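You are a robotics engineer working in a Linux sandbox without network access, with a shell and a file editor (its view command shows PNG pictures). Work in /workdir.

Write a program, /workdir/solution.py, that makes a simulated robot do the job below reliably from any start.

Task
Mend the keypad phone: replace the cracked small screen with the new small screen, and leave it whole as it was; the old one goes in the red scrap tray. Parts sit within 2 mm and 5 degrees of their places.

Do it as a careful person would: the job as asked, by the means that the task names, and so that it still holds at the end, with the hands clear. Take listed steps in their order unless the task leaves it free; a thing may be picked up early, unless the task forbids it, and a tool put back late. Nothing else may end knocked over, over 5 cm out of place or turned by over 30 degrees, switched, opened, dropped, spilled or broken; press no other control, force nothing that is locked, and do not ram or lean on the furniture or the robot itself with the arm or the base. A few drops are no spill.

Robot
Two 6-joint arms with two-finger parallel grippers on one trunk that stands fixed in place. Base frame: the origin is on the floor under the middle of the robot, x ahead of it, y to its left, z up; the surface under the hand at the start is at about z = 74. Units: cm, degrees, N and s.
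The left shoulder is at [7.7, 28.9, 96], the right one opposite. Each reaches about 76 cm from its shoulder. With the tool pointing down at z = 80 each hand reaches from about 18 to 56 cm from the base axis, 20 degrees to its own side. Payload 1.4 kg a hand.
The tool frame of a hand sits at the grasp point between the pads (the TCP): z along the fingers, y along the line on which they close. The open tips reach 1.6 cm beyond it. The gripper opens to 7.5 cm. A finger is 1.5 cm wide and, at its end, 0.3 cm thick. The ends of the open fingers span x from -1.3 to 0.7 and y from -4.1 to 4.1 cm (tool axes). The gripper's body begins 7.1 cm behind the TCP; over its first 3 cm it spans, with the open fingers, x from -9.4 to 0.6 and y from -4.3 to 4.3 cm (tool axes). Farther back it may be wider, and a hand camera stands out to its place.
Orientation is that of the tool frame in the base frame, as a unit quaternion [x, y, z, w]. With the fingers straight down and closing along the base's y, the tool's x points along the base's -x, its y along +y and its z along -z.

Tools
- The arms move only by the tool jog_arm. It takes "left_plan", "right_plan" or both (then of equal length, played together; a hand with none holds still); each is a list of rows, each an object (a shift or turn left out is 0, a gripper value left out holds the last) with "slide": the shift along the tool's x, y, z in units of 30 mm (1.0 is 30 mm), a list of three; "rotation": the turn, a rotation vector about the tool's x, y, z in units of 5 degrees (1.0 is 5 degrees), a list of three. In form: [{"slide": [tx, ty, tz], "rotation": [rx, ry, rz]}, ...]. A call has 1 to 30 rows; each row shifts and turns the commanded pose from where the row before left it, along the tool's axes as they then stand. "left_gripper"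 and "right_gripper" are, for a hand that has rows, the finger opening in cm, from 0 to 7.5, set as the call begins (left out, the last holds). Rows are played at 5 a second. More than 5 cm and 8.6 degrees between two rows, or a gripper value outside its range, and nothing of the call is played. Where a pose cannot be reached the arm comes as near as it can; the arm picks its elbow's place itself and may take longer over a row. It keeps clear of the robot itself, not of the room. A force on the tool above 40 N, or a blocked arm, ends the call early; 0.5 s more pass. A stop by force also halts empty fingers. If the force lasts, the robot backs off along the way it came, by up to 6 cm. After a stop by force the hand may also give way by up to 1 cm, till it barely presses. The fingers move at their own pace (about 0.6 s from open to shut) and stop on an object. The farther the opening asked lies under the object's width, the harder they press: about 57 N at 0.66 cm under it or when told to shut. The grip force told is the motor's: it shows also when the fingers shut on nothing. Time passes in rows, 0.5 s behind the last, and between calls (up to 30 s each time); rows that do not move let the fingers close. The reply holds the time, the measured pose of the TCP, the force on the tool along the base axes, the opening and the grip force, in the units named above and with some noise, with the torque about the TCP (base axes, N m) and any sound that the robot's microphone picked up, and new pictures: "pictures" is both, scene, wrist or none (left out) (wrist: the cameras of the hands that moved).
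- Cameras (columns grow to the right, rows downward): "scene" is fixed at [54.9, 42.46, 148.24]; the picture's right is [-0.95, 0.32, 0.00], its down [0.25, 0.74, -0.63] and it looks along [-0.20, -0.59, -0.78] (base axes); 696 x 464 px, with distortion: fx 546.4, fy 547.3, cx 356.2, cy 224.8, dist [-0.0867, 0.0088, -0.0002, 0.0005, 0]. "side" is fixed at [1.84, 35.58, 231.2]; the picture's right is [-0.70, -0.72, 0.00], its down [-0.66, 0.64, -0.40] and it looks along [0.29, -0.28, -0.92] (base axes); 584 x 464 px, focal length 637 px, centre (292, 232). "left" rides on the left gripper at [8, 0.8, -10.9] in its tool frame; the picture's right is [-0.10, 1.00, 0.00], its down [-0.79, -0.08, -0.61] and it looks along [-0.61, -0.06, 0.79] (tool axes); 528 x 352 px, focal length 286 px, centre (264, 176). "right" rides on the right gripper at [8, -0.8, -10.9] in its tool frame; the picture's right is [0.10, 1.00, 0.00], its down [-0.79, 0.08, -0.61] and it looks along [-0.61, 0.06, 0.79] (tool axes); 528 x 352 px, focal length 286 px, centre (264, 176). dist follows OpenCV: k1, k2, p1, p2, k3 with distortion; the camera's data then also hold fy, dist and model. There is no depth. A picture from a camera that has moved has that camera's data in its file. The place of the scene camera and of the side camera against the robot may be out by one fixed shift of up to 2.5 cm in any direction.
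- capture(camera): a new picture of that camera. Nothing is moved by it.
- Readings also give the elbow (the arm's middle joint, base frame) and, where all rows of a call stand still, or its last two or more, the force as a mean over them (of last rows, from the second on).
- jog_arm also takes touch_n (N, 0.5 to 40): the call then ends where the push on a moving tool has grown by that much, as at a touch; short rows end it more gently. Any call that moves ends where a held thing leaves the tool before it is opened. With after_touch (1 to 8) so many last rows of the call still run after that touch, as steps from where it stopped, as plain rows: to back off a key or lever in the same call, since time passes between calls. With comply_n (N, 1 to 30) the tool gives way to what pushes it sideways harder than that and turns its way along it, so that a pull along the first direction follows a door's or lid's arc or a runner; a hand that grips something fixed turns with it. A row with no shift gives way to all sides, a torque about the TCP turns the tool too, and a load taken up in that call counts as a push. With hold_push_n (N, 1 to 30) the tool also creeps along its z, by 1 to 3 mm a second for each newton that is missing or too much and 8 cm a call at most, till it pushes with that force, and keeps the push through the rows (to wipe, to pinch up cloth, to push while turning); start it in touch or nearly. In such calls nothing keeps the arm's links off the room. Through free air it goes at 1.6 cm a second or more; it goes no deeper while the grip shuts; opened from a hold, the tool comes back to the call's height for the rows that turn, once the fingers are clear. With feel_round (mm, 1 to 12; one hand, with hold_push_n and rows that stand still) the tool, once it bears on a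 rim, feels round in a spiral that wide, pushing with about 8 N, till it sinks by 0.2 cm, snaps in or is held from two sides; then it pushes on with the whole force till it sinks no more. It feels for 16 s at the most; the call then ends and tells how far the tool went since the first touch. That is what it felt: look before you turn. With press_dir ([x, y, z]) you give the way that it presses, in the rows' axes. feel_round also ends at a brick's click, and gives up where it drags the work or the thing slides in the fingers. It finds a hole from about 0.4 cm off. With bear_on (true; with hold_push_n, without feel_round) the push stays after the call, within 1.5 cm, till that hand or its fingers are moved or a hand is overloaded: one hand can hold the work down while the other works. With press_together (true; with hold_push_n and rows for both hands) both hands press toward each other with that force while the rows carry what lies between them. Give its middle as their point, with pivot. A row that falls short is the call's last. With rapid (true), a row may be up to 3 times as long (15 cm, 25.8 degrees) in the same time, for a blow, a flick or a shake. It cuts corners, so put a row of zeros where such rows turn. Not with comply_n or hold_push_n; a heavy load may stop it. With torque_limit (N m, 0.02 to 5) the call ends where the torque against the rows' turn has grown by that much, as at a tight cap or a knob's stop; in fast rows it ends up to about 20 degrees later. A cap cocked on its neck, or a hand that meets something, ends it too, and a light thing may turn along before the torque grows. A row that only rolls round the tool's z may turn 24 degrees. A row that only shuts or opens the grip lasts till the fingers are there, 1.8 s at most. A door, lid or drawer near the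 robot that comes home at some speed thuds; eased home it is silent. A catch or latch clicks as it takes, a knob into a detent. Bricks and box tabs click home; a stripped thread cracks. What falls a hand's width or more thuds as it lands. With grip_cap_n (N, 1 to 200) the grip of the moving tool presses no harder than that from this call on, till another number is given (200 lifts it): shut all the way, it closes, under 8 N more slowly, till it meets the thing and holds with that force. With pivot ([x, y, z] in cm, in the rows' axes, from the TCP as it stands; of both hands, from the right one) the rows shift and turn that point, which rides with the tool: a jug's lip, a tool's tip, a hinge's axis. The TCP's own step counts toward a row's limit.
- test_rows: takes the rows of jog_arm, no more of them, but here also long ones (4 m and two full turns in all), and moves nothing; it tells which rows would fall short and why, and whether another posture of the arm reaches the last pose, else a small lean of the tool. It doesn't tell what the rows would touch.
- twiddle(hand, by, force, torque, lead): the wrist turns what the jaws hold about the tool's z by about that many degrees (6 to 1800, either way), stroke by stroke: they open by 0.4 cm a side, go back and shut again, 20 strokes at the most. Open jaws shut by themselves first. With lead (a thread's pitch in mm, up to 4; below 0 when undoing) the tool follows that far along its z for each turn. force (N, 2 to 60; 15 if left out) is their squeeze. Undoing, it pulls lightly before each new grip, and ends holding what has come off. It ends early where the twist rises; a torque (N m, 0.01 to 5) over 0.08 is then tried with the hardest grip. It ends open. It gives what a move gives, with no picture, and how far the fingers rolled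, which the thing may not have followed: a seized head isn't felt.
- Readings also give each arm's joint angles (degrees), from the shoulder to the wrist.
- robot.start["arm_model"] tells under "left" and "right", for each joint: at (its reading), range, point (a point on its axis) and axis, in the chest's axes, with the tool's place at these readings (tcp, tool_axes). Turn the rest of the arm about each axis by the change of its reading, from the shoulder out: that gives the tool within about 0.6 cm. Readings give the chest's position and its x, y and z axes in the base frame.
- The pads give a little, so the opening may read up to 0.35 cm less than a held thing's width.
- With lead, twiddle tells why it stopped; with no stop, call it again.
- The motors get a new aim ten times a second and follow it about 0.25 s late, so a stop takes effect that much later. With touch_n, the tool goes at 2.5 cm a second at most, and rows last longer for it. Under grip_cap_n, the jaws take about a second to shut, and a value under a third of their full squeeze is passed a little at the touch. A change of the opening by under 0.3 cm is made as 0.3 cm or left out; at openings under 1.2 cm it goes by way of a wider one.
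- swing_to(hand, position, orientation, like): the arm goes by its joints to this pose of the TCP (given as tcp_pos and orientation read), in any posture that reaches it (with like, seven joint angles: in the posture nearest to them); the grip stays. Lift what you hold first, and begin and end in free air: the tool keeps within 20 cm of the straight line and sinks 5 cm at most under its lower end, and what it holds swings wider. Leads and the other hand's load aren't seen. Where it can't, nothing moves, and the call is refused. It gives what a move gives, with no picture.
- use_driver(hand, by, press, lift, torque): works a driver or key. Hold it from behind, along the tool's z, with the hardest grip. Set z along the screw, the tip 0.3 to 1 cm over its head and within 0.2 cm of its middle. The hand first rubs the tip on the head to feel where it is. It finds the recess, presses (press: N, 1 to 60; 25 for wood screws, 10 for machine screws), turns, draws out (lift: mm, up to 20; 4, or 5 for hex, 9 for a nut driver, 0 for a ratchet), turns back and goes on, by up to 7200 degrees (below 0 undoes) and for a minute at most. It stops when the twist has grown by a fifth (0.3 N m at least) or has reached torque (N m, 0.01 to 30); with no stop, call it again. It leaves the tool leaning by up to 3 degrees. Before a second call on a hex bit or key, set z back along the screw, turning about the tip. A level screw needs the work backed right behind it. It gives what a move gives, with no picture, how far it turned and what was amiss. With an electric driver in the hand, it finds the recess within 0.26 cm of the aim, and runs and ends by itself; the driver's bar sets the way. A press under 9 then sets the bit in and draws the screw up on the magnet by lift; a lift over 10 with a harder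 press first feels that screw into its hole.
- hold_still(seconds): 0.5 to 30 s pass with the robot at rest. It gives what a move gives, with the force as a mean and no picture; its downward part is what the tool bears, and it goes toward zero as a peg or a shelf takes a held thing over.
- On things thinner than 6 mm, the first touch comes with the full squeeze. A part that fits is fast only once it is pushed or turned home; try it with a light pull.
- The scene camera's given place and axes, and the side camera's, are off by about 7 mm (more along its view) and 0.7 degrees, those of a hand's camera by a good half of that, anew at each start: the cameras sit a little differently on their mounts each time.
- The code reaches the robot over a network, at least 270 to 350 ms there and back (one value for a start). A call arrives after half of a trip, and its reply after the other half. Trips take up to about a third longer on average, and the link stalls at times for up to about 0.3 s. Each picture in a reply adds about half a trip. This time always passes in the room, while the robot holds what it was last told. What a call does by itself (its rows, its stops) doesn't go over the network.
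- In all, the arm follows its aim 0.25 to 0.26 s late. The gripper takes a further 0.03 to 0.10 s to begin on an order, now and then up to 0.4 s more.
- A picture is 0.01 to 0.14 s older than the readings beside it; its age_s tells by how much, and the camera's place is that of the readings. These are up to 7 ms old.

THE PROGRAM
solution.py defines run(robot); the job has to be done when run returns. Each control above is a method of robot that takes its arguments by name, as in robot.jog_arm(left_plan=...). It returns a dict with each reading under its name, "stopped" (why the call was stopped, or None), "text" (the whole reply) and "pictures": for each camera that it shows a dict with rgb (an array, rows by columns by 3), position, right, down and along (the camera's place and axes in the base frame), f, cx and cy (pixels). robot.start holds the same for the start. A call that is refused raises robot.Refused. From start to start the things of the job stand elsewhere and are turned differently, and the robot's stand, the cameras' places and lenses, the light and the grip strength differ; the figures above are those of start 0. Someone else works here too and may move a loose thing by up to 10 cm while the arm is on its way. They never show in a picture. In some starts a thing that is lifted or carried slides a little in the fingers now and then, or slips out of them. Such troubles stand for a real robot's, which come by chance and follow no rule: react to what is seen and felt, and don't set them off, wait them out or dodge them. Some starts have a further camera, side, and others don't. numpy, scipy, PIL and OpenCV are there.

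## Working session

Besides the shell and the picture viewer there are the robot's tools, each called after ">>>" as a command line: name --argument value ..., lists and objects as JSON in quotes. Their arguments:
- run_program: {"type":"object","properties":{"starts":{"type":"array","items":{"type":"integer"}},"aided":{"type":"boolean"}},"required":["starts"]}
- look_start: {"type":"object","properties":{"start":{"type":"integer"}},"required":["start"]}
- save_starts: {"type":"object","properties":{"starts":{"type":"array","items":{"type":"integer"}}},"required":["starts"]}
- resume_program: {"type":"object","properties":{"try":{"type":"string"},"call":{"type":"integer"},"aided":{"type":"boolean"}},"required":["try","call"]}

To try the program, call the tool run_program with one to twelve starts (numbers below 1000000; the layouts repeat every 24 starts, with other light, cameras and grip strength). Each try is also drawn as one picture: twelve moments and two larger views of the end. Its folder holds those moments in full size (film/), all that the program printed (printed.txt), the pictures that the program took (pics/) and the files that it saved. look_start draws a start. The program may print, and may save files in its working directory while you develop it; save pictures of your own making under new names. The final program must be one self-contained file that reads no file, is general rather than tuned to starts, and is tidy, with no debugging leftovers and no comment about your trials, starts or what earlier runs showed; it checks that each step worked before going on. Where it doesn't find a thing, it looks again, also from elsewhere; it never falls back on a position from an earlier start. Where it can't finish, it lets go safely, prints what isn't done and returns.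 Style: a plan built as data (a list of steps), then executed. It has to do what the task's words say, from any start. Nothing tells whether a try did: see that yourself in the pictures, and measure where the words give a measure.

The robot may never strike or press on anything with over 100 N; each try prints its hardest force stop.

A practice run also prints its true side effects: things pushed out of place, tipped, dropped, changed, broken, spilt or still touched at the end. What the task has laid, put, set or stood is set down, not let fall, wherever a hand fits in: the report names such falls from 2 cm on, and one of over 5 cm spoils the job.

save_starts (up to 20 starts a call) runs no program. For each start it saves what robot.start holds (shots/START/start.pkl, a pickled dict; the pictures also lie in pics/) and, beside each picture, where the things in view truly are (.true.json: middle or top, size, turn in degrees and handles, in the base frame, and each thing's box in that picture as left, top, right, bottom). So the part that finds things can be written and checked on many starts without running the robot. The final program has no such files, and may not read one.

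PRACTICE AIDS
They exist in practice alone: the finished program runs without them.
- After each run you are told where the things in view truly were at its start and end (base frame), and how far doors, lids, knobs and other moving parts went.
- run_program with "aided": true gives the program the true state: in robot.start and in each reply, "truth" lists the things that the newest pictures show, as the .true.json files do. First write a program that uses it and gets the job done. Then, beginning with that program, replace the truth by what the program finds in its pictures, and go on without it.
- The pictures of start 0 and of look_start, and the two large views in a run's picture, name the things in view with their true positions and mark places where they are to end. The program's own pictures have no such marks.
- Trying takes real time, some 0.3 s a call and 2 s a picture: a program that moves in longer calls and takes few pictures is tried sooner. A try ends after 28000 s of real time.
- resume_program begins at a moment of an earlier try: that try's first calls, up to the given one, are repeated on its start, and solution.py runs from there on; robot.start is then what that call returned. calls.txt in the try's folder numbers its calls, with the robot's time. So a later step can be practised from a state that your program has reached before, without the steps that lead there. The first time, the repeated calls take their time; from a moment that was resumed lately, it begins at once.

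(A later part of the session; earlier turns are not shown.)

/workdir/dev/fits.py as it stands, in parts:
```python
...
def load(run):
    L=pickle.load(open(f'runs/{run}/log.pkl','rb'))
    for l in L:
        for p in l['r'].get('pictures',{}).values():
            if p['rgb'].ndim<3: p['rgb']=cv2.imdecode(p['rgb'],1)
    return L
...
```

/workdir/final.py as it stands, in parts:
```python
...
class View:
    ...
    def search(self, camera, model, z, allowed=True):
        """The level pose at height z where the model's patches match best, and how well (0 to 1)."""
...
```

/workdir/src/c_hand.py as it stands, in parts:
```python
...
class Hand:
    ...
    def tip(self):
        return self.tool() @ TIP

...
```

```bash
cd /workdir && cat src/a_geom.py src/b_vision.py
```

```text
from contextlib import suppress

import cv2
import numpy as np
from numpy.linalg import inv, norm
from scipy.ndimage import gaussian_filter1d
from scipy.spatial.transform import Rotation

# ---------------------------------------------------------------- geometry (cm, degrees)


def turn(axis, degrees):
    return Rotation.from_euler(axis, degrees, degrees=True).as_matrix()


def pose(p=(0, 0, 0), R=np.eye(3)):
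    T = np.eye(4)
    T[:3, :3], T[:3, 3] = R, p
    return T


def flat(x, y, z, yaw=0.0):
    """A level pose."""
    return pose((x, y, z), turn("z", yaw))


def up(height):
    return pose((0, 0, height))


def yaw_of(T):
    return np.degrees(np.arctan2(T[1, 0], T[0, 0]))


def tilt_of(T):
    return np.degrees(np.arccos(min(T[2, 2], 1.0)))


def levelled(T, z):
    return flat(T[0, 3], T[1, 3], z, yaw_of(T))


def apply(T, points):
    return points @ T[:3, :3].T + T[:3, 3]


def to_pose(v):
    """The pose of a shift and a rotation vector."""
    return pose(v[:3], Rotation.from_rotvec(v[3:], degrees=True).as_matrix())


def to_vector(T):
    return np.r_[T[:3, 3], Rotation.from_matrix(T[:3, :3]).as_rotvec(degrees=True)]


def spread(*sigmas):
    return np.diag(np.square(sigmas))


class Chain:
    """Forward and inverse kinematics of one arm, from the robot's own arm model."""

    def __init__(self, start, side):
        model = start["arm_model"][side]
        used = norm(model["axis"], axis=1) > 0.5
        chest = pose(start["chest position"], Rotation.from_matrix(np.transpose(start["chest axes"])).as_matrix())
        axes = np.array(model["axis"])[used] @ chest[:3, :3].T
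        self.axes = axes / norm(axes, axis=1, keepdims=True)
        self.points = apply(chest, np.array(model["point"])[used])
        self.home, self.limits = np.array(model["at"])[used], np.array(model["range"])[used]
        self.tool = chest @ pose(model["tcp"], Rotation.from_matrix(np.transpose(model["tool_axes"])).as_matrix())

    def forward(self, q, about=None):
        """The tool pose, and the joints' effect on the point `about` (the TCP if left out)."""
        T, axes, points = np.eye(4), [], []
        turns = Rotation.from_rotvec(self.axes * (q - self.home)[:, None], degrees=True).as_matrix()
        for axis, point, R in zip(self.axes, self.points, turns):
            axes.append(T[:3, :3] @ axis)
            points.append(apply(T, point))
            T = T @ pose(point - R @ point, R)
        T = T @ self.tool
        arms = (T[:3, 3] if about is None else about) - np.array(points)
        return T, np.vstack([np.radians(np.cross(axes, arms)).T, np.transpose(axes)])

    def inverse(self, goal, q):
        """Joint angles for a tool pose, found from q on; None if there are none."""
        for _ in range(50):
            T, J = self.forward(q)
            error = np.r_[goal[:3, 3] - T[:3, 3], to_vector(goal @ inv(T))[3:]]
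            if np.abs(error).max() < 1e-3:
                return q
            step = np.linalg.solve(J.T @ J + 1e-5 * np.eye(6), J.T @ error)
            q = q + step * min(1.0, 15 / np.abs(step).max())
            q[2] = max(q[2], 16.0)
        return None


# ---------------------------------------------------------------- fitting outline models to pictures

TABLE = 74.0
CELL = 0.25
BENCH = np.stack(np.meshgrid(np.arange(20, 66, CELL), np.arange(-48, 48, CELL), [0.0], indexing="ij"), -1)[:, :, 0]
MAT = np.array([115.0, 145.0, 125.0])
LIGHT = np.array([1.0, 1.0, 1.0]) / 3
BLUE = np.array([-0.5, -0.5, 1.0])
YELLOW = np.array([0.5, 0.3, -0.8])
GREEN = np.array([-0.6, 1.0, -0.4])
RED = np.array([1.0, -0.5, -0.5])
DARK = -LIGHT
MARK, TOP, FOOT, GROOVE = range(4)


def likeness(rgb, colour):
    """How like this colour the pixels are (0 to 1), with leeway for light and shade."""
    r, g, b = np.moveaxis(np.log((rgb + 20) / np.float32(np.add(colour, 20))), -1, 0)
    leeway = 0.07 + 0.15 * np.ptp(np.log(np.add(colour, 20)))
    return np.exp(-0.5 * (((r - g) ** 2 + (b - g) ** 2) / leeway ** 2 + ((r + g + b) / 1.4) ** 2))


class Model:
    """A thing as coloured patches, boxes that hide what lies behind, and edges where a colour cue drops."""

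    at, along, outward, cue, kind, bevel, bias, owner, edge = (
        property(lambda self, columns=columns: self.rows[:, columns]) for columns in np.s_[0:3, 3:6, 6:9, 9:12, 12, 13, 14, 15, 16])

    def __init__(self, pitch=0.2):
        self.pitch, self.patches, self.boxes, self.rows = pitch, [], np.zeros((0, 2, 3)), np.zeros((0, 17))

    def patch(self, colour, z, *rects, absent=False):
        self.patches.append((colour, absent, z, rects))
        return self

    def line(self, a, b, outward, cue, kind=MARK, bevel=0.0):
        a, b = np.array(a, float), np.array(b, float)
        count = max(2, round(norm(b - a) / self.pitch))
        shared = np.r_[(b - a) / norm(b - a), outward, cue, kind, bevel, 0, len(self.boxes) - 1, len(self.rows)]
        self.rows = np.vstack([self.rows, [np.r_[a + (b - a) * (k + 0.5) / count, shared] for k in range(count)]])
        return self

    def add(self, other, at, edges=True):
        """Set another model at a point of this one; without its edges it only hides."""
        if edges:
            self.rows = np.vstack([self.rows, other.rows + np.r_[at, np.zeros(12), len(self.boxes), len(self.rows)]])
            self.patches += [(*look, z + at[2], np.add(rects, np.reshape(at[:2], (2, 1)))) for *look, z, rects in other.patches]
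        self.boxes = np.vstack([self.boxes, other.boxes + at])
        return self

    def rect(self, xs, ys, z, cue, sides="nfrl", corner=0.15, kind=MARK, bevel=0.0):
        """The near, far, right and left edges of a level rectangle."""
        (x0, x1), (y0, y1), b, c = xs, ys, bevel, corner
        ends = {"n": ((x0 + b, y0 + c), (x0 + b, y1 - c), (-1, 0, 0)), "f": ((x1 - b, y0 + c), (x1 - b, y1 - c), (1, 0, 0)),
                "r": ((x0 + c, y0 + b), (x1 - c, y0 + b), (0, -1, 0)), "l": ((x0 + c, y1 - b), (x1 - c, y1 - b), (0, 1, 0))}
        for side in sides:
            start, end, outward = ends[side]
            self.line((*start, z - b), (*end, z - b), outward, cue, kind, b)
        return self

    def box(self, xs, ys, zs, cue=None, top="nfrl", foot="nfrl", corner=0.15, bevel=0.0):
        """A box; with a cue, its top and foot edges count wherever they form its outline."""
        self.boxes = np.vstack([self.boxes, [np.transpose([xs, ys, zs])]])
        if cue is not None:
            self.rect(xs, ys, zs[1], cue, top, corner, TOP, bevel).rect(xs, ys, zs[0], cue, foot, corner, FOOT)
        return self

    def hole(self, xs, ys, zs, cue, top="nfrl", foot="nfrl", corner=0.15):
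        """A recess or window; the cue is that of what shows through it."""
        first = len(self.rows)
        self.rect(xs, ys, zs[1], cue, top, corner, TOP).rect(xs, ys, zs[0], cue, foot, corner, FOOT)
        self.rows[first:, 6:12] *= -1
        return self

    def extent(self):
        """Half the length and half the width."""
        return np.abs(self.boxes[..., :2]).max((0, 1))

    def outline(self, eye):
        """Edge points as seen from the eye, their outward normals, and which of them form an edge."""
        normal = np.cross(self.along, self.at - eye)
        normal *= (np.sign((normal * self.outward).sum(1)) / norm(normal, axis=1))[:, None]
        facing = ((eye - self.at) * self.outward).sum(1) > 0
        return self.at + normal * self.bevel[:, None], normal, self.kind != np.where(facing, TOP, FOOT)

    def hides(self, eye, points, owner=None):
        rays = points - eye + 1e-9
        spans = (self.boxes[None] - eye) / rays[:, None, None, :]
        enter, leave = spans.min(2).max(2), spans.max(2).min(2)
        hit = (enter < leave) & (leave > 0) & (enter < 1 - 0.12 / norm(rays, axis=1, keepdims=True))
        if owner is not None:
            hit &= owner[:, None] != np.arange(len(self.boxes))
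        return hit.any(1)


class View:
    """One picture, colour-balanced on the bench mat. Poses here are in the camera's frame."""

    def __init__(self, picture):
        rgb = picture["rgb"].astype(np.float32)
        r, g, b = np.moveaxis(rgb, 2, 0)
        mat = (g > 1.05 * r) & (g > 1.03 * b) & (g > 50)
        self.rgb = rgb * (MAT / np.median(rgb[mat], axis=0)).astype(np.float32) if mat.mean() > 0.02 else rgb
        self.soft = cv2.GaussianBlur(self.rgb, (0, 0), 0.6)
        self.f, self.centre = picture["f"], np.array([picture["cx"], picture["cy"]]) - 0.5
        axes = np.transpose([picture["right"], picture["down"], picture["along"]])
        self.stated = pose(picture["position"], Rotation.from_matrix(axes).as_matrix())
        self.masked = np.zeros(rgb.shape[:2], np.uint8)

    def pixels(self, points):
        return points[..., :2] / points[..., 2:] * self.f + self.centre

    def from_above(self, camera, colour, z, unseen, absent=False):
        """How like (or unlike) this colour each cell of the bench looks, taken to lie at height z."""
        like = np.where(self.masked, unseen, np.abs(absent - likeness(self.soft, colour))).astype(np.float32)
        seen = apply(inv(camera), BENCH + (0, 0, z))
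        px = np.where(seen[..., 2:] > 3, self.pixels(seen), -9).astype(np.float32)
        return cv2.remap(like, px, None, cv2.INTER_LINEAR, borderValue=unseen)

    def search(self, camera, model, z, allowed=True):
        """The level pose at height z where the model's patches match best, and how well (0 to 1)."""
        maps = []
        for colour, absent, height, rects in model.patches:
            like = self.from_above(camera, colour, z + height, 0.1, absent) * allowed
            maps.append(cv2.dilate(like, np.ones((3, 3))) if np.ptp(rects, axis=2).min() < 0.58 else like)  # leeway for thin patches
        half = int(norm(model.extent()) / CELL) + 6
        cells = np.moveaxis(np.mgrid[-half:half + 1, -half:half + 1], 0, -1) * CELL
        best = None, 0.0
        for yaw in range(-90, 90, 6):
            x, y = np.moveaxis(cells @ turn("z", yaw)[:2, :2], -1, 0)
            score = 1.0
            for like, (*_, rects) in zip(maps, model.patches):
                inside = np.any([(x0 <= x) & (x <= x1) & (y0 <= y) & (y <= y1) for (x0, x1), (y0, y1) in rects], 0)
                score = score * np.maximum(cv2.filter2D(like, -1, inside / inside.sum()), 0.01) ** (1 / len(maps))
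            if score.max() > best[1]:
                best = flat(*BENCH[np.unravel_index(score.argmax(), score.shape)][:2], z, yaw), score.max()
        return best

    def edges(self, model, T, others=()):
        """The model's edge points in plain sight: indices, places, pixels and pixel normals."""
        eye = inv(T)[:3, 3]
        points, normal, used = model.outline(eye)
        seen = apply(T, points)
        px = self.pixels(seen)
        i = np.flatnonzero(used & (seen[:, 2] > 3) & (px > 4).all(1) & (px < np.array(self.masked.shape[::-1]) - 5).all(1))
        free = self.masked[tuple(px[i, ::-1].round().astype(int).T)] == 0
        for aside in (-2.5, 2.5):
            near = points[i] + normal[i] * aside * seen[i, 2:] / self.f
            free &= ~model.hides(eye, near, model.owner[i])
            for other, To in others:
                free &= ~other.hides(inv(To)[:3, 3], apply(inv(To) @ T, near))
        i = i[free]
        along = self.pixels(apply(T, points[i] + 0.01 * model.along[i])) - px[i]
        across = np.c_[-along[:, 1], along[:, 0]] / norm(along, axis=1, keepdims=True)
        across *= np.sign(((self.pixels(apply(T, points[i] + 0.01 * normal[i])) - px[i]) * across).sum(1))[:, None]
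        return i, points[i], px[i], across

    def offsets(self, model, i, px, across, reach):
        """How far along each normal the picture has its edge, and whether it has one."""
        steps = np.arange(-reach - 3, reach + 3.01, 0.5)
        grid = px[:, None] + steps[None, :, None] * across[:, None]
        along = np.c_[across[:, 1], -across[:, 0]][:, None]
        colours = sum(cv2.remap(self.rgb, (grid + k * along).astype(np.float32), None, cv2.INTER_LINEAR,
                                borderMode=cv2.BORDER_REPLICATE) for k in (-1, 0, 1)) / 3
        profile = np.einsum("nmc,nc->nm", colours, model.cue[i])
        drop = np.where((model.kind[i] == GROOVE)[:, None], -4 * gaussian_filter1d(profile, 1.8, axis=1, order=2),
                        -2 * gaussian_filter1d(profile, 1.4, axis=1, order=1))
        a, b, c, steps = drop[:, 5:-7], drop[:, 6:-6], drop[:, 7:-5], steps[6:-6]
        merit = np.where((b >= a) & (b > c) & (b > 1.5), b, 0) * np.exp(-(steps / reach) ** 2)
        best = np.arange(len(i)), merit.argmax(1)
        a, b, c = a[best], b[best], c[best]
        return steps[best[1]] + 0.25 * (a - c) / np.minimum(a - 2 * b + c, -1e-6) - model.bias[i], merit[best] > 0

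    def learn(self, model, T):
        """From a thing at a known pose, learn how far this camera's blur shifts each of its edges."""
        i, _, px, across = self.edges(model, T)
        offset, found = self.offsets(model, i, px, across, 2)
        for edge in np.unique(model.edge[i]):
            its = model.edge[i] == edge
            if found[its].sum() >= max(3, 0.7 * its.sum()):
                model.bias[model.edge == edge] += np.median(offset[its & found])

    def slopes(self, T, points, across):
        """Pixel motion along the normals for a small move of the model in its own axes."""
        seen = apply(T, points)
        shift = np.c_[across, -(across * seen[:, :2]).sum(1) / seen[:, 2]] * (self.f / seen[:, 2:]) @ T[:3, :3]
        return np.c_[shift, np.radians(np.cross(points, shift))]

    def refine(self, model, T, expected, doubt, others=(), reaches=(6, 4, 3, 2, 2)):
        """Pull the model from T onto the picture's edges: pose, its covariance, share of edges met."""
        prior = inv(doubt)
        for reach in reaches:
            i, points, px, across = self.edges(model, T, others)
            if len(i) < 12:
                return expected, doubt, 0.0
            offset, found = self.offsets(model, i, px, across, reach)
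            goal = (px * across).sum(1) + offset
            for k in range(5):
                miss = goal - (self.pixels(apply(T, points)) * across).sum(1)
                J = self.slopes(T, points, across)
                weighted = J.T * (found / (1 + (miss / max(0.7, 0.8 * reach * 0.7 ** k)) ** 2) ** 2)
                H = weighted @ J + prior
                T = T @ to_pose(np.linalg.solve(H, weighted @ miss - prior @ to_vector(inv(expected) @ T)))
        met, lengthwise = found & (np.abs(miss) < 0.8), np.abs(model.along[i, 0]) > 0.5
        return T, inv(H), min(met[group].mean() for group in (lengthwise, ~lengthwise) if group.sum() >= 6)

    def scan(self, model, T, shift, turns=((0, 0, 0),), scales=(1,), others=()):
        """The pose near T whose edges lie best on the picture's, by sliding them over it."""
        smooth = cv2.GaussianBlur(self.rgb, (0, 0), 1.8)
        slope = np.dstack([cv2.Sobel(smooth, -1, 1, 0), cv2.Sobel(smooth, -1, 0, 1)]) / 8 * (self.masked == 0)[..., None]
        slope = np.pad(slope, ((shift, shift), (shift, shift), (0, 0)))
        best, result = 0.0, T
        for angles in turns:
            for scale in scales:
                guess = T @ pose(R=turn("xyz", angles))
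                guess[:3, 3] *= scale
                i, _, px, across = self.edges(model, guess, others)
                some = np.flatnonzero(model.kind[i] != GROOVE)[::2]
                if len(some) < 8:
                    continue
                score = sum(np.clip(-slope[y:y + 2 * shift + 1:2, x:x + 2 * shift + 1:2] @ np.outer(n, cue).ravel() / 4, -0.3, 1)
                            for (x, y), n, cue in zip(px[some].round().astype(int), across[some], model.cue[i[some]])) / len(some)
                if score.max() > best:
                    y, x = np.unravel_index(score.argmax(), score.shape)
                    ray = np.r_[(px.mean(0) - self.centre) / self.f, 1]
                    swing = Rotation.align_vectors([ray + np.r_[2 * x - shift, 2 * y - shift, 0] / self.f], [ray])[0]
                    best, result = score.max(), pose(R=swing.as_matrix()) @ guess
        return result


def fingers(width):
    """The outline of both fingers at this opening, in the tool's frame."""
    model = Model(pitch=0.1)
    for side in (-1, 1):
        corners = (np.array(FINGER) + [0, width / 2, 0]) * [1, side, 1]
        outwards = (0, side, 0), (0, side, 0), (1, 0, 0), (0, -side, 0), (0, -side, 0)
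        for a, b, outward, spare in zip(corners, corners[1:], outwards, (0.08, 0.1, 0.4, 0.18, 0.05)):
            model.line(a + spare * (b - a), b - spare * (b - a), outward, DARK)
    return model


FINGER = [(0.513, 1.359, -2.6), (0.513, 0.739, -1.124), (0.513, 0.261, 1.543),
          (0.513, -0.012, 1.543), (-0.779, -0.015, 1.543), (-3.767, 0.107, -2.0)]
```

```bash
cd /workdir && cat src/c_hand.py src/d_models.py; cat mk.sh; cat dev/drop.py; cat dev/spy.py
```

```text
# ---------------------------------------------------------------- one arm with its camera

PITCH = 23.0
# The "tip" frame lies between the fingertips' lowest corners. It is level, with x ahead, when the
# tool leans outward by PITCH, which is what lets the arms reach the phone with a bent elbow.
TIP = pose((FINGER[3][0], 0, FINGER[3][2]), (turn("y", -PITCH) @ np.diag([-1.0, 1.0, -1.0])).T)
CAMERA_BACK = np.array([12.0, 0, -11.0])  # in the tool's frame
BODY_CORNER = 17.0, 86.0  # x and z of the robot's own front, which the camera has to clear
OPEN = 7.5
STILL = {"slide": [0, 0, 0]}


class Trouble(Exception):
    """An action did not have the result that it should have had."""


class Hand:
    """Moves a hand by true poses. Its readings are corrected by a Kalman filter over six joint
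    errors and a shift of the base, which learns from the things that the hand's camera sees."""

    def __init__(self, robot, side):
        self.robot, self.side, self.chain = robot, side, Chain(robot.start, side)
        self.sign = 1 if side == "left" else -1
        self.q = self.chain.home
        self.errors, self.doubt = np.zeros(9), spread(2, 2, 3, 3, 1.2, 1.2, 2.5, 2.5, 0.3)
        self.note(robot.start)
        self.command = self.read
        self.calibrate(View(robot.start["pictures"][side]))

    def calibrate(self, view):
        """Find where the camera truly sits, from the fingers in its picture."""
        model, stated = fingers(self.width), inv(view.stated) @ self.read
        T = stated.copy()
        T[:3, 3] = view.scan(model, stated, 22, scales=(0.94, 0.97, 1, 1.03, 1.06))[:3, 3]
        T, _, share = view.refine(model, T, stated, spread(0.5, 0.5, 0.5, 0.15, 0.15, 0.15), reaches=(10, 8, 6, 4, 3, 2, 2))
        self.mount, self.stated_tool = inv(T), stated
        return share

    def note(self, reply):
        side = self.side
        self.reply, self.width = reply, reply[side + "_width"]
        self.read = pose(reply[side + "_tcp_pos"], Rotation.from_quat(reply[side + "_orientation"]).as_matrix())
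        q = self.chain.inverse(self.read, self.q)
        if q is not None:
            travel = np.abs(q - self.q)
            slack = np.minimum(travel, [0.12, 0.04, 0.04, 0.04, 0.06, 0.06]) + 0.01 * travel + 0.01
            self.doubt, self.q = self.doubt + spread(*slack, 0, 0, 0), q

    def tool(self):
        return pose(self.errors[6:]) @ self.chain.forward(self.q + self.errors[:6])[0]

    def tip(self):
        return self.tool() @ TIP

    def camera(self):
        return self.tool() @ self.mount

    def joints_for(self, tip):
        """The joint readings at which the tip has this pose; None if the arm cannot take it with ease."""
        tool = pose(-self.errors[6:]) @ tip @ inv(TIP)
        q = self.chain.inverse(tool, self.q + self.errors[:6])
        if q is None or (apply(tool, CAMERA_BACK)[::2] < BODY_CORNER).all():
            return None
        q = q - self.errors[:6]
        return q if 20 < q[2] < 165 and (q > self.chain.limits[:, 0] + 2).all() and (q < self.chain.limits[:, 1] - 2).all() else None

    def ease(self, *tips):
        """The least elbow bend over these poses; 0 if one is out of reach."""
        return min(0 if q is None else q[2] for q in map(self.joints_for, tips))

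    def bearing(self, place):
        x, y = place[:2, 3] - self.errors[6:8] - self.chain.points[0, :2]
        return np.degrees(np.arctan2(y, x))

    def viewpoint(self, place, height):
        """A pose from which this place shows above the fingers in the picture; None if there is none."""
        above = flat(*place[:3, 3], np.clip(self.bearing(place), -50, 50)) @ up(height)
        return next((T for back in (0, 3, 6, 9, -3, -6) if self.ease(T := above @ flat(4.1 - 0.9 * height - back, 0, 0)) > 40), None)

    def rows_to(self, tip, step):
        """Rows from the commanded pose to this one. They start and end gently, or the soft arm would swing."""
        goal = self.chain.forward(self.joints_for(tip))[0]
        shift, swing = goal[:3, 3] - self.command[:3, 3], to_vector(inv(self.command) @ goal)[3:]
        count = int(np.ceil(max(norm(shift) / step, norm(swing) / 5, 1e-6)))
        marks, rows = (1 - np.cos(np.linspace(0, np.pi, count + 1))) / 2, []
        for done, share in zip(marks, np.diff(marks)):
            axes = self.command[:3, :3] @ Rotation.from_rotvec(swing * done, degrees=True).as_matrix()
            rows.append({"slide": list(axes.T @ shift * share / 3), "rotation": list(swing * share / 5)})
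        self.command = goal
        return rows

    def play(self, rows, grip=None, **options):
        """Play rows; tells why they ended early, if they did."""
        if grip is not None:
            options[self.side + "_gripper"] = float(grip)
        for first in range(0, len(rows), 30):
            try:
                self.note(self.robot.jog_arm(**{self.side + "_plan": rows[first:first + 30]}, **options))
                ended = self.reply["stopped"] or "out of reach" in self.reply["text"] and "out of reach"
            except self.robot.Refused as refusal:
                ended = str(refusal)
            if ended or "hold_push_n" in options:
                self.command = self.read
            if ended:
                return ended
        return None

    def go(self, *tips, step=2.0, pressing=False, **options):
        """Move the tip through these poses, by about `step` a row. In free air, the arm's
        falling short of its command is learnt and made up for in the next move."""
        if not self.ease(*tips):
            raise Trouble(f"the {self.side} hand cannot reach there")
        ended = self.play([row for tip in tips for row in self.rows_to(tip, step)], **options)
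        short = to_vector(inv(self.command) @ self.read)
        if not pressing:
            self.command = self.command @ to_pose(short * (0.4 if norm(short[:3]) < 0.5 else 1.0))
        if ended and not ("touch_n" in options and "as was asked" in ended):
            raise Trouble(f"the {self.side} hand was stopped: {ended}")

    def travel(self, tip, height, **options):
        """Go to a pose with the tip no lower than `height` while it moves across."""
        self.go(*(up(height - T[2, 3]) @ T for T in (self.tip(), tip) if T[2, 3] < height), tip, **options)

    def grip(self, width, **options):
        self.play([STILL] * (7 if width == 0 else 3), grip=width, **options)

    def look(self):
        """A picture taken with the arm at rest, and with the gripper masked out."""
        for _ in range(4):
            view = View(self.robot.capture(camera=self.side)["pictures"][self.side])
            if norm((view.stated @ self.stated_tool - self.read)[:3, 3]) < 0.15:
                break
            self.play([STILL] * 3)
        for side in (-1, 1):
            corners = (np.array(FINGER + [(-3.0, 0.1, -7.0), (0.5, 4.5, -7.0), (0.5, 3.2, -5.2)]) + [0, self.width / 2, 0]) * [1, side, 1]
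            cv2.fillPoly(view.masked, [view.pixels(apply(inv(self.mount), corners)).round().astype(np.int32)], 1)
        view.masked[int(view.pixels(apply(inv(self.mount), np.array([0.5, 0, -5.5])))[1]):] = 1
        view.masked = cv2.dilate(view.masked, np.ones((7, 7), np.uint8))
        return view

    def sight(self, view, model, place, doubt, others, scan):
        """Fit a thing that is believed to lie at `place`. Returns its new place and the share of
        its edges that were met; a good fit also corrects the readings."""
        J = np.c_[self.chain.forward(self.q + self.errors[:6], place[:3, 3] - self.errors[6:])[1], np.eye(6, 3)]
        effect = -np.vstack([place[:3, :3].T @ J[:3], place[:3, :3].T @ J[3:]])
        total = effect @ self.doubt @ effect.T + doubt
        expected = inv(self.camera()) @ place
        T, left, share = view.refine(model, expected, expected, total, others)
        if share < SURE_FIT:
            searched = view.refine(model, view.scan(model, expected, *scan, others=others), expected, total, others)
            if searched[2] > share + 0.1 * (share > GOOD_FIT):
                T, left, share = searched
        if share > GOOD_FIT:
            gain = self.doubt @ effect.T @ inv(total)
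            self.errors = self.errors + gain @ to_vector(inv(expected) @ T)
            self.doubt = self.doubt - gain @ (total - left) @ gain.T
        return self.camera() @ T, share


# ---------------------------------------------------------------- what the things look like
# Each model has its origin under its middle and its x axis toward the phone's screen end.

WHITE, STEEL, BLACK, BRASS, ORANGE = (215, 215, 210), (150, 150, 145), (42, 42, 44), (130, 98, 22), (215, 140, 60)
COVER_BLUE, TRAY_RED, GOOD_GLASS, CRACKED_GLASS = (48, 64, 120), (172, 62, 56), (70, 103, 128), (68, 72, 80)


def span(half):
    return -half, half


def both_sides(xs, near, far):
    return (xs, (near, far)), (xs, (-far, -near))


def clamp_model():
    """The clamp with the phone's body and board in it."""
    model = Model().box(span(8.5), span(4.5), (0, 1.31), -GREEN, foot="", corner=1.0)
    for xs in (-6.69, -5.7), (5.7, 6.69):
        model.box(xs, span(1.78), (1.31, 2.27), YELLOW, corner=0.2)
    model.box((-8.5, -6.7), span(0.5), (1.3, 2.2))
    model.box(span(5.6), span(2.4), (1.8, 2.4), DARK, top="rl", foot="", corner=0.8)
    model.hole(span(5.27), span(2.06), (2.51, 2.57), GREEN, foot="nrl", corner=0.2)
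    model.rect((0.5, 1.05), span(0.82), 2.5, RED, "nrl", corner=0.1)
    for ys in (-1.8, -1.02), (1.02, 1.8):
        model.rect((0.38, 0.5), ys, 2.5, -GREEN, "n", corner=0.1)
    model.patch((108, 108, 110), 1.3, *both_sides(span(8), 3.0, 4.3)).patch(BRASS, 2.0, ((-6.8, -5.8), span(1.7)))
    return model.patch(MAT, 0.6, *both_sides(span(8), 5.0, 5.8))


def tray_model():
    model = Model(pitch=0.4).box(span(6.5), span(6), (0, 1.1), RED, foot="", corner=1.2)
    model.rect(span(6.35), span(5.84), 0, RED, corner=1.2, kind=FOOT)
    model.outward[:, 2] = -0.15  # the walls flare
    return model.patch(TRAY_RED, 0.8, (span(6.2), span(5.7))).patch(MAT, 0.8, *both_sides(span(6), 6.4, 7.2))


def screen_model(glass):
    model = Model(pitch=0.12).box(span(2.05), span(1.6), (0, 0.48)).rect(span(2.07), span(1.6), 0.48, LIGHT, "nrl")
    model.rect((-1.4, 1.86), span(1.42), 0.48, DARK).rect((-2.0, -1.56), span(0.78), 0.48, YELLOW, corner=0.1)
    model.patch(glass, 0.48, ((-1.2, 1.7), span(1.25))).patch(ORANGE, 0.48, ((-2.0, -1.56), span(0.7)))
    return model.patch(WHITE, 0.48, *both_sides((-2.05, -1.45), 0.9, 1.55))


def keypad_model():
    top = 0.54
    model = Model().box(span(2.3), span(1.8), (0, 0.2)).box(span(2.07), span(1.56), (0, top))
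    model.rect(span(2.06), span(1.56), top, LIGHT, "nrl").patch(WHITE, top, ((-2, 0.9), span(1.5)))
    for side, cue, colour in (1, GREEN, (65, 150, 85)), (-1, RED, (185, 55, 50)):
        key = (0.935, 1.47), sorted((side * 0.53, side * 1.56))
        model.rect(*key, top, cue, "nf").patch(colour, top, key)
        model.line((-1.95, side * 0.527, top), (0.85, side * 0.527, top), (0, 1, 0), DARK, GROOVE)
    for x in -1.337, -0.585, 0.167:
        model.line((x, -1.4, top), (x, 1.4, top), (1, 0, 0), DARK, GROOVE)
    return model


def carrier_model():
    model = Model().box(span(5.45), span(2.15), (0, 0.57)).rect((0.3, 4.92), span(1.46), 0.57, DARK, "frl")
    model.rect((0, 5.27), span(2.045), 0.57, LIGHT - GREEN, "frl", kind=TOP).rect((-5.05, -0.15), span(1.98), 0.73, DARK, "rl")
    model.line((-5.19, -1.8, 0.57), (-5.19, 1.8, 0.57), (1, 0, 0), LIGHT, GROOVE)
    return model.patch(STEEL, 0.57, *both_sides((0.2, 5.1), 1.5, 2.0)).patch(BLACK, 0.7, *both_sides((-5, -0.3), 1.7, 2.0))


def cover_model():
    model = Model().box(span(5.6), span(2.395), (0, 1.1), BLUE, corner=0.8, bevel=0.16)
    model.rect((0.885, 4.52), span(1.503), 1.1, -BLUE).rect((-4.755, -0.48), span(1.612), 1.1, -BLUE, "nrl")
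    for frame in both_sides(span(5.2), 1.7, 2.3), (((-5.5, -4.8), span(2)), ((-0.4, 0.8), span(2)), ((4.6, 5.5), span(2))):
        model.patch(COVER_BLUE, 1.1, *frame)
    for gap in [((-4.5, -1.2), span(1.2))], [((1.2, 4.0), span(1.2))], both_sides(span(5), 3.0, 3.6):
        model.patch(COVER_BLUE, 1.1, *gap, absent=True)
    return model
#!/bin/sh
cd /workdir
cat src/a_geom.py src/b_vision.py src/c_hand.py src/d_models.py src/e_job.py > final.py
cat final.py "$@" > solution.py
python -m py_compile solution.py
# dev only: lets parts fall on the way, to exercise the recovery
RNG = []
plain_carry = Job.carry
DROPPED = {}
def carry(j, hand, part, goal):
    if not RNG: RNG.append(np.random.default_rng(zlib.crc32(hand.robot.start['pictures']['left']['rgb'].tobytes())))
    if RNG[0].random() < DROP_CHANCE and DROPPED.get(part.name, 0) < 1:
        DROPPED[part.name] = 1
        tip, here = goal @ inv(part.held), hand.tip()
        f = RNG[0].random()
        mid = here @ to_pose(f * to_vector(inv(here) @ tip))
        mid[2, 3] = max(TABLE + part.seat[2, 3] + part.clearance + (tip - goal)[2, 3], here[2, 3] if f < .1 else 0)
        hand.travel(mid, mid[2, 3])
        hand.play([STILL] * 2, grip=part.width + 0.5)
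        hand.play([STILL] * 5, grip=0)
        say('INJECTED DROP', part.name, '%.2f' % f, hand.width)
        print('injected drop', part.name, '%.2f' % f)
        raise Trouble('dropped')
    return plain_carry(j, hand, part, goal)
Job.carry = carry
DROP_CHANCE = 0.4

import pickle, sys, traceback, zlib
np.set_printoptions(precision=2, suppress=True, linewidth=200)
LOG, OUT, JOB = [], [], []
def say(*a): OUT.append('#%d ' % len(LOG) + ' '.join(str(x) for x in a))
class Spy:
    def __init__(s, robot): s.r = robot; s.start = robot.start; s.Refused = robot.Refused
    def __getattr__(s, name):
        def f(**kw):
            r = getattr(s.r, name)(**kw)
            LOG.append(dict(call=name, kw=kw, r=r, tag='', st={h.side: dict(errors=h.errors.copy(), mount=h.mount.copy(), command=h.command.copy(), q=h.q.copy(), width=h.width) for h in JOB[0].hands}, fits=[]))
            extra = [t for t in r['text'].split('\n') if not t.startswith(('left_', 'right_', 'chest', 'clock', 'stops so')) and 'joints allow' not in t]
            if extra and name != 'capture': say('   TEXT', [e[:90] for e in extra], r.get(('left' if 'left_plan' in kw else 'right') + '_force'))
            return r
        return f
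def true_of(name):
    key = {'cover': 'blue phone cover', 'carrier': 'steel carrier', 'new screen': 'new small', 'cracked screen': 'cracked', 'keypad': 'keypad', 'phone': 'phone clamp', 'scrap tray': 'red scrap'}[name]
    for t in LOG[-1]['r'].get('truth', []):
        if 'centre' in t and (t['name'] == key or key != 'keypad' and t['name'].startswith(key)): return 'true %s %s %s' % (t['centre'], t['yaw'] + 90, t['tilt'])
    return ''
def wrap(cls, name, before=None, after=None):
    f = getattr(cls, name)
    def g(s, *a, **k):
        if before: before(s, *a, **k)
        r = f(s, *a, **k)
        if after: after(s, r, *a, **k)
        return r
    setattr(cls, name, g)
def nm(a): return [getattr(x, 'name', getattr(x, 'side', x if isinstance(x, str) else '')) for x in a]
for n in ('pick', 'set_down', 'insert', 'find', 'recover', 'snap_shut', 'fit', 'scrap', 'put_aside'):
    if hasattr(Job, n): wrap(Job, n, before=lambda s, *a, n=n, **k: say('==', n, *nm(a), *[x for x in a if isinstance(x, Exception)]))
SH = [0]
def _ref(v, r, model, T, *a, **k):
    SH[0] = r[2]
    if LOG: LOG[-1]["fits"].append(dict(T=r[0], share=r[2], made=made(model), others=[(made(m), t) for m, t in (a[2] if len(a) > 2 else k.get("others", ()))]))
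def made(m):
    for t in JOB[0].things:
        if t.model is m: return [(t.name, (0, 0, 0), True)]
    return [(made(o)[0][0], tuple(at), e) for o, at, e in m.made]
wrap(Model, 'add', before=lambda m, o, at, edges=True: m.__dict__.setdefault('made', []).append((o, at, edges)))
wrap(View, 'refine', after=_ref)
def _see(j, ok, h, v, t, *a, **k):
    txt = 'tip %s' % to_vector(inv(t.place @ t.grip) @ h.tip()) if isinstance(t, Part) else ''
    if isinstance(t, Part) and (t.seated or a[0] is NEAR_SEAT): txt += ' seat %s' % to_vector(inv(j.clamp.place @ t.seat) @ t.place)
    elif t is not j.clamp or a[0] is not JUST_SEEN: txt += ' at %s' % to_vector(t.place)
    for p in j.parts.values():
        if p.seated and t is j.clamp and abs(h.width - p.width - 1.1) < .2: txt += ' tip/%s %s' % (p.name, to_vector(inv(j.clamp.place @ p.seat @ p.grip) @ h.tip())[:3])
        if p.holder and t is j.clamp: txt += ' %s %s F %s' % (p.name, to_vector(inv(j.clamp.place @ p.seat) @ h.tip() @ p.held), h.reply[h.side + '_force'])
    say('see', t.name, '%.2f' % SH[0], txt, true_of(t.name) if t is not j.clamp else '')
wrap(Job, 'fits', after=_see)
wrap(Job, 'see_held', after=lambda j, r, h, p: say('held', p.name, '%.2f' % SH[0], 'NONE' if r is None else '', to_vector(p.held @ p.grip), 'w', h.width, true_of(p.name)))
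wrap(Job, 'spot_in', after=lambda j, r, h, v, t: say('spot', h.side, t.name, None if r is None else to_vector(r)[[0, 1, 2, 5]]))
wrap(Job, 'free_spot', after=lambda j, r, *a: say('free', r[:2, 3]))
wrap(Job, '__init__', before=lambda j, r: JOB.append(j))
wrap(Hand, 'calibrate', after=lambda h, r, v: say('calibrate', h.side, '%.2f' % r))
wrap(Hand, 'grip', after=lambda h, r, w, **k: w == 0 and say('grip', h.width, h.reply[h.side + '_grasp_force']))
wrap(Trouble, '__init__', before=lambda t, m: say('!!TROUBLE', m))
plain_run = run
def run(robot):
    try:
        plain_run(Spy(robot))
    except Exception:
        say(traceback.format_exc()); print('CRASH', traceback.format_exc()[-200:])
    finally:
        open('trace.txt', 'w').write('\n'.join(OUT) + '\n')
        for l in LOG:
            for p in l['r'].get('pictures', {}).values(): p['rgb'] = cv2.imencode('.png', p['rgb'])[1]
        pickle.dump(LOG, open('log.pkl', 'wb'))
```

```bash
cd /workdir && cat dev/film.py; sed -n 95,116p runs/018_start19/trace.txt | cut -c1-200; sed -n 154,175p runs/018_start19/trace.txt | cut -c1-200; ls runs/018_start19/
```

```text
import sys;sys.path.insert(0,'dev')
from fits import *
run=sys.argv[1];L=load(run)
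ks=[int(k) for k in sys.argv[2].split(',')] if len(sys.argv)>2 and sys.argv[2]!='all' else [i+1 for i,l in enumerate(L) if l['r'].get('pictures')]
y0,y1,x0,x1=map(int,sys.argv[3].split(',')) if len(sys.argv)>3 else (0,260,100,420)
sc=float(sys.argv[4]) if len(sys.argv)>4 else 1.3
ims=[[p for c,p in L[k-1]['r']['pictures'].items() if c in('left','right')][0]['rgb'][y0:y1,x0:x1] for k in ks]
mont(ims,max(1,int(2000/((x1-x0)*sc))),'pics/a.png',sc,ks)
#125 see phone 0.87  at [51.82 13.77 74.   -0.    0.02  1.14] tip/carrier [ 0.03 -0.49  3.3 ] 
#127 see phone 0.86  tip/carrier [ 0.12 -0.06  1.39] 
#129 see phone 0.91  tip/carrier [ 0.08  0.1  -0.  ] 
#130 grip 3.98 29.5
#132 held carrier 0.75  [-0.13 -0.02  0.01 -0.08 -0.05 -0.28] w 3.98 true [51.1, 14.0, 77.9] 0.0 1
#132 == set_down left carrier 
#134 held carrier 0.86  [-0.15 -0.01  0.02 -0.05  0.05 -0.16] w 3.98 true [35.3, 7.7, 76.0] -1.0 1
#135    TEXT ['stopped in row 9 (left hand): the force on the tool changed by as much as was asked; the c'] [0.4, 0.0, 1.6]
#136 held carrier 0.86  [-0.16 -0.01  0.03 -0.09  0.46 -0.18] w 3.98 true [35.3, 7.6, 74.4] -1.0 0
#140 see carrier 0.82 tip [ 0.14 -0.01  3.61  0.42 -0.27  0.42] at [36.09  7.4  74.03 -0.01  0.01 -0.3 ] true [35.3, 7.6, 74.4] -1.0 0
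#142 free [36.  0.]
#142 == pick left cracked screen 
#144 see phone 0.97  at [51.69 14.02 73.99 -0.01  0.01  0.89] tip/cracked screen [ 0.03 -0.48  3.72] 
#146 see phone 0.95  tip/cracked screen [-0.07 -0.04  1.31] 
#148 see phone 0.80  tip/cracked screen [ 0.07 -0.01  0.1 ] 
#149 grip 3.08 30.5
#151 held cracked screen 1.00  [-0.05 -0.01 -0.01 -0.01 -0.33  0.08] w 3.08 true [53.5, 14.1, 77.4] 0.0 0
#151 == set_down left cracked screen 
#154 INJECTED DROP cracked screen 0.77 0.0
#154 !!TROUBLE dropped
#155 == find cracked screen left
#157 spot left cracked screen [40.25  3.25 74.    0.  ]
#206 held cracked screen 0.92  [-0.09  0.01  0.06  0.09 -0.27  0.34] w 3.08 true [39.5, 3.4, 75.0] 0.0 0
#208 held cracked screen 0.97  [-0.09  0.01  0.07  0.17 -0.31  0.29] w 3.08 true [54.2, -4.3, 75.9] 24.0 2
#208 see scrap tray 0.98  at [54.79 -4.65 74.01  0.05  0.05 12.84] true [54.5, -3.9, 74.5] 8.0 0
#208 == set_down right cracked screen 
#210 held cracked screen 1.00  [-0.09  0.01  0.06  0.25 -0.23  0.26] w 3.08 true [54.5, -3.9, 76.2] 23.0 1
#211    TEXT ['stopped in row 5 (right hand): the force on the tool changed by as much as was asked; the '] [-0.8, 0.6, -0.1]
#212 held cracked screen 0.99  [-0.09  0.01  0.07  0.3  -0.35  0.23] w 3.08 true [54.5, -3.9, 75.7] 23.0 1
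#213    TEXT ['stopped in row 8 (right hand): the force on the tool changed by as much as was asked; the '] [-0.2, 0.0, 0.5]
#214 held cracked screen 0.95  [-0.08  0.01  0.06  0.36 -0.19  0.22] w 3.08 true [54.6, -3.8, 74.7] 23.0 1
#218 see cracked screen 0.99 tip [-0.16  0.13  3.52 -0.32  0.35 -0.39] at [54.86 -4.55 74.42  0.   -0.   28.28] true [54.6, -3.8, 74.6] 23.0 0
#218 == pick left new screen 
#221 see new screen 0.99 tip [-0.12  0.11  3.9   0.15 -0.06 -0.26] at [ 45.5   38.88  75.23   0.    -0.   -27.58] true [44.9, 39.1, 75.3] -28.0 0
#223 see new screen 1.00 tip [-0.15  0.04  1.21  0.25 -0.18 -0.19] at [ 45.5   38.88  75.23   0.    -0.   -27.58] true [44.9, 39.1, 75.3] -28.0 0
#225 see new screen 1.00 tip [-0.04 -0.03  0.14  0.21 -0.1   0.03] at [ 45.51  38.88  75.23   0.    -0.   -27.59] true [44.9, 39.1, 75.3] -28.0 0
#227 see new screen 1.00 tip [ 0.05 -0.09 -0.13 -0.43  0.03 -0.06] at [ 45.51  38.9   75.23   0.    -0.   -27.58] true [44.9, 39.1, 75.3] -28.0 0
#228 grip 3.08 30.4
#230 held new screen 1.00  [-0.15 -0.01  0.11  0.14 -0.01  0.3 ] w 3.08 true [44.9, 39.0, 76.2] -28.0 0
#230 == insert left new screen
#232 held new screen 1.00  [-0.13 -0.01  0.12  0.15 -0.59  0.31] w 3.08 true [52.7, 19.6, 77.6] 0.0 1
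#232 see phone 0.97  at [51.62 13.87 74.   -0.    0.01  0.8 ] new screen [-0.86  5.58  0.88 -0.   -0.26  0.12] F [-1.1, 1.1, 0.0] 
#234 held new screen 1.00  [-0.13 -0.02  0.12  0.15 -0.6   0.32] w 3.08 true [53.7, 14.1, 77.7] 0.0 1
#234 see phone 0.95  new screen [ 0.12  0.1   0.97  0.07 -0.31  0.24] F [-1.5, -0.2, 0.2] 
calls.txt
film
film.png
log.pkl
pics
printed.txt
solution.py
trace.txt
```

```bash
cd /workdir && python dev/film.py 018_start19 157,159,162,164,166,170,188,193,195,197,199,203 0,352,0,528 0.9; ls pics/a.png; python - <<'E'
import pickle,cv2
L=pickle.load(open('runs/018_start19/log.pkl','rb'))
for t in L[163]['r'].get('truth',[]): print(t.get('name'),t.get('centre'),t.get('yaw'),t.get('size'))
E
```

```text
pics/a.png
new small screen [44.9, 39.1, 75.3] -118.0 [3.2, 4.1, 0.5]
steel carrier [35.3, 7.6, 74.4] -91.0 [4.1, 10.5, 0.8]
keypad [32.7, 7.7, 74.9] -91.0 [3.6, 4.6, 0.5]
keypad phone body [51.0, 14.0, 76.3] -90.0 [4.8, 11.2, 0.9]
blue phone cover [35.2, 14.4, 74.5] -90.0 [4.8, 11.2, 1.0]
cracked small screen [39.5, 3.4, 74.2] -90.0 [3.2, 4.1, 0.5]
red scrap tray None -82.0 [11.4, 12.4]
phone clamp [51.0, 14.0, 75.2] -90.0 [9.0, 17.0, 2.4]
red scrap tray [54.5, -3.9, 74.5] -82.0 [12.0, 13.0, 1.1]
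blue parts tray [44.9, 39.1, 74.5] -118.0 [13.0, 13.0, 1.1]
keypad phone leaflet [78.1, 21.2, 87.3] -88.0 [42.0, 19.3, 26.5]
```

View /workdir/pics/a.png

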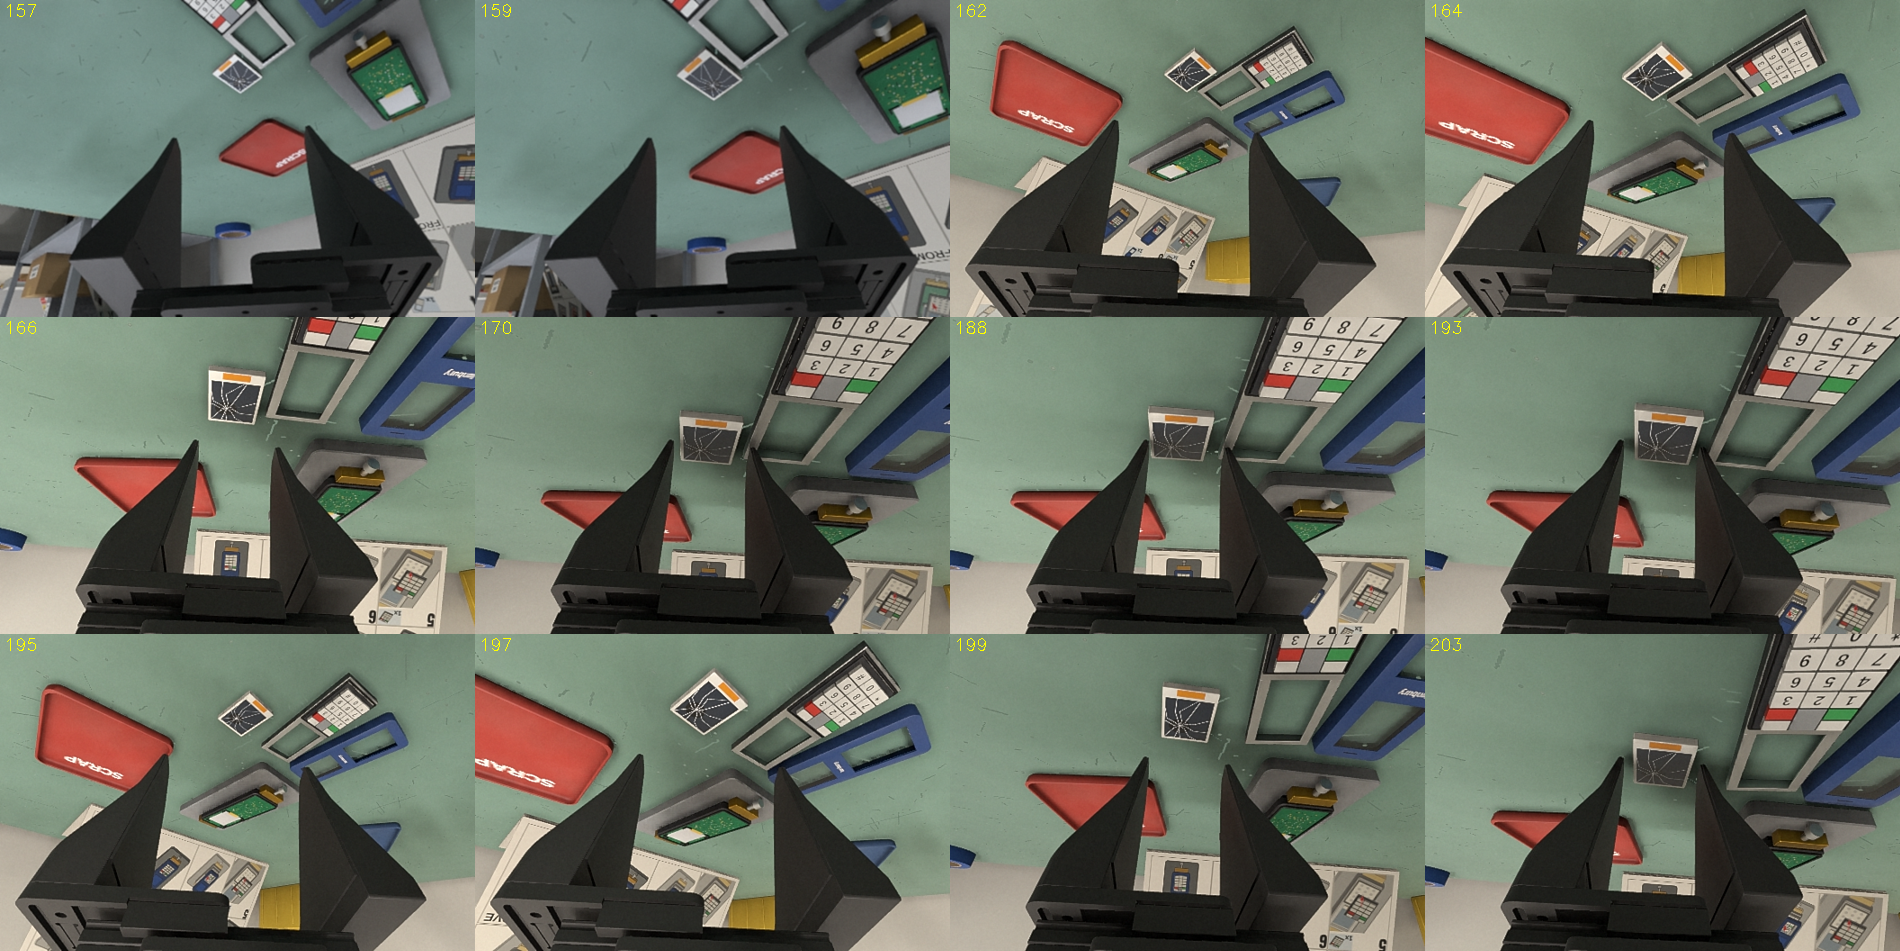

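```bash
cd /workdir && python - <<'E'
import pickle,re,glob,collections
import numpy as np
L=pickle.load(open('runs/018_start19/log.pkl','rb'))
print([ (i+1,L[i]['r']['right_force']) for i in range(164,191) if L[i]['call']=='jog_arm'])
cnt=collections.Counter(); hi=[]
for f in sorted(glob.glob('runs/01[678]_start*/trace.txt')):
    T=open(f).read().split('\n')
    LL=None
    i=0
    while i<len(T):
        if '== pick' in T[i]:
            j=i+1; zs=[]; side=T[i].split()[3]
            while j<len(T) and ' held ' not in T[j] and '== ' not in T[j] and 'TROUBLE' not in T[j]:
                m=re.search(r'tip(?:/[a-z ]+)? \[([^\]]*)\]',T[j])
                if m:
                    v=list(map(float,m.group(1).split()))
                    if v[2]<0.8: zs.append(v[2])
                if ' grip ' in T[j]: zs.append('g')
                j+=1
            n=sum(z!='g' for z in zs)
            if n: cnt[n]+=1
            if n>=4: print(f[5:16],T[i][:40],zs)
        i+=1
print(sorted(cnt.items()))
E
```

```text
[(165, [-0.2, 1.0, 0.1]), (167, [-0.1, -1.3, 0.3]), (169, [-2.8, -2.2, 8.1]), (171, [-1.2, -0.5, 12.3]), (173, [-4.6, -2.9, 19.2]), (175, [-5.1, -3.1, 23.7]), (177, [-6.2, -2.7, 24.5]), (179, [-6.6, -3.4, 28.5]), (181, [-7.4, -4.8, 29.4]), (183, [-6.3, -4.2, 29.5]), (185, [-7.6, -5.7, 31.5]), (187, [-5.7, -2.8, 34.1]), (189, [-2.6, -2.4, 14.9]), (190, [-0.3, -0.1, 0.3])]
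016_start10 #43 == pick left carrier  [0.19, 0.01, 'g', -0.25, -0.02, 0.02, 'g']
016_start23 #43 == pick left carrier  [0.17, -0.07, -0.07, -0.08, -0.07, -0.01, 'g']
017_start11 #39 == pick right carrier  [0.1, -0.01, 'g', -0.06, -0.16, -0.03, -0.03, -0.03, 0.07, 'g']
017_start19 #67 == pick left cracked screen  [0.11, 0.12, 0.11, 0.1, 0.1, 0.11, 0.11, 0.1, 0.11, 0.1, 0.11, 0.11, 0.09, 0.09]
[(1, 111), (2, 22), (3, 5), (5, 1), (6, 1), (8, 1), (14, 1)]
```

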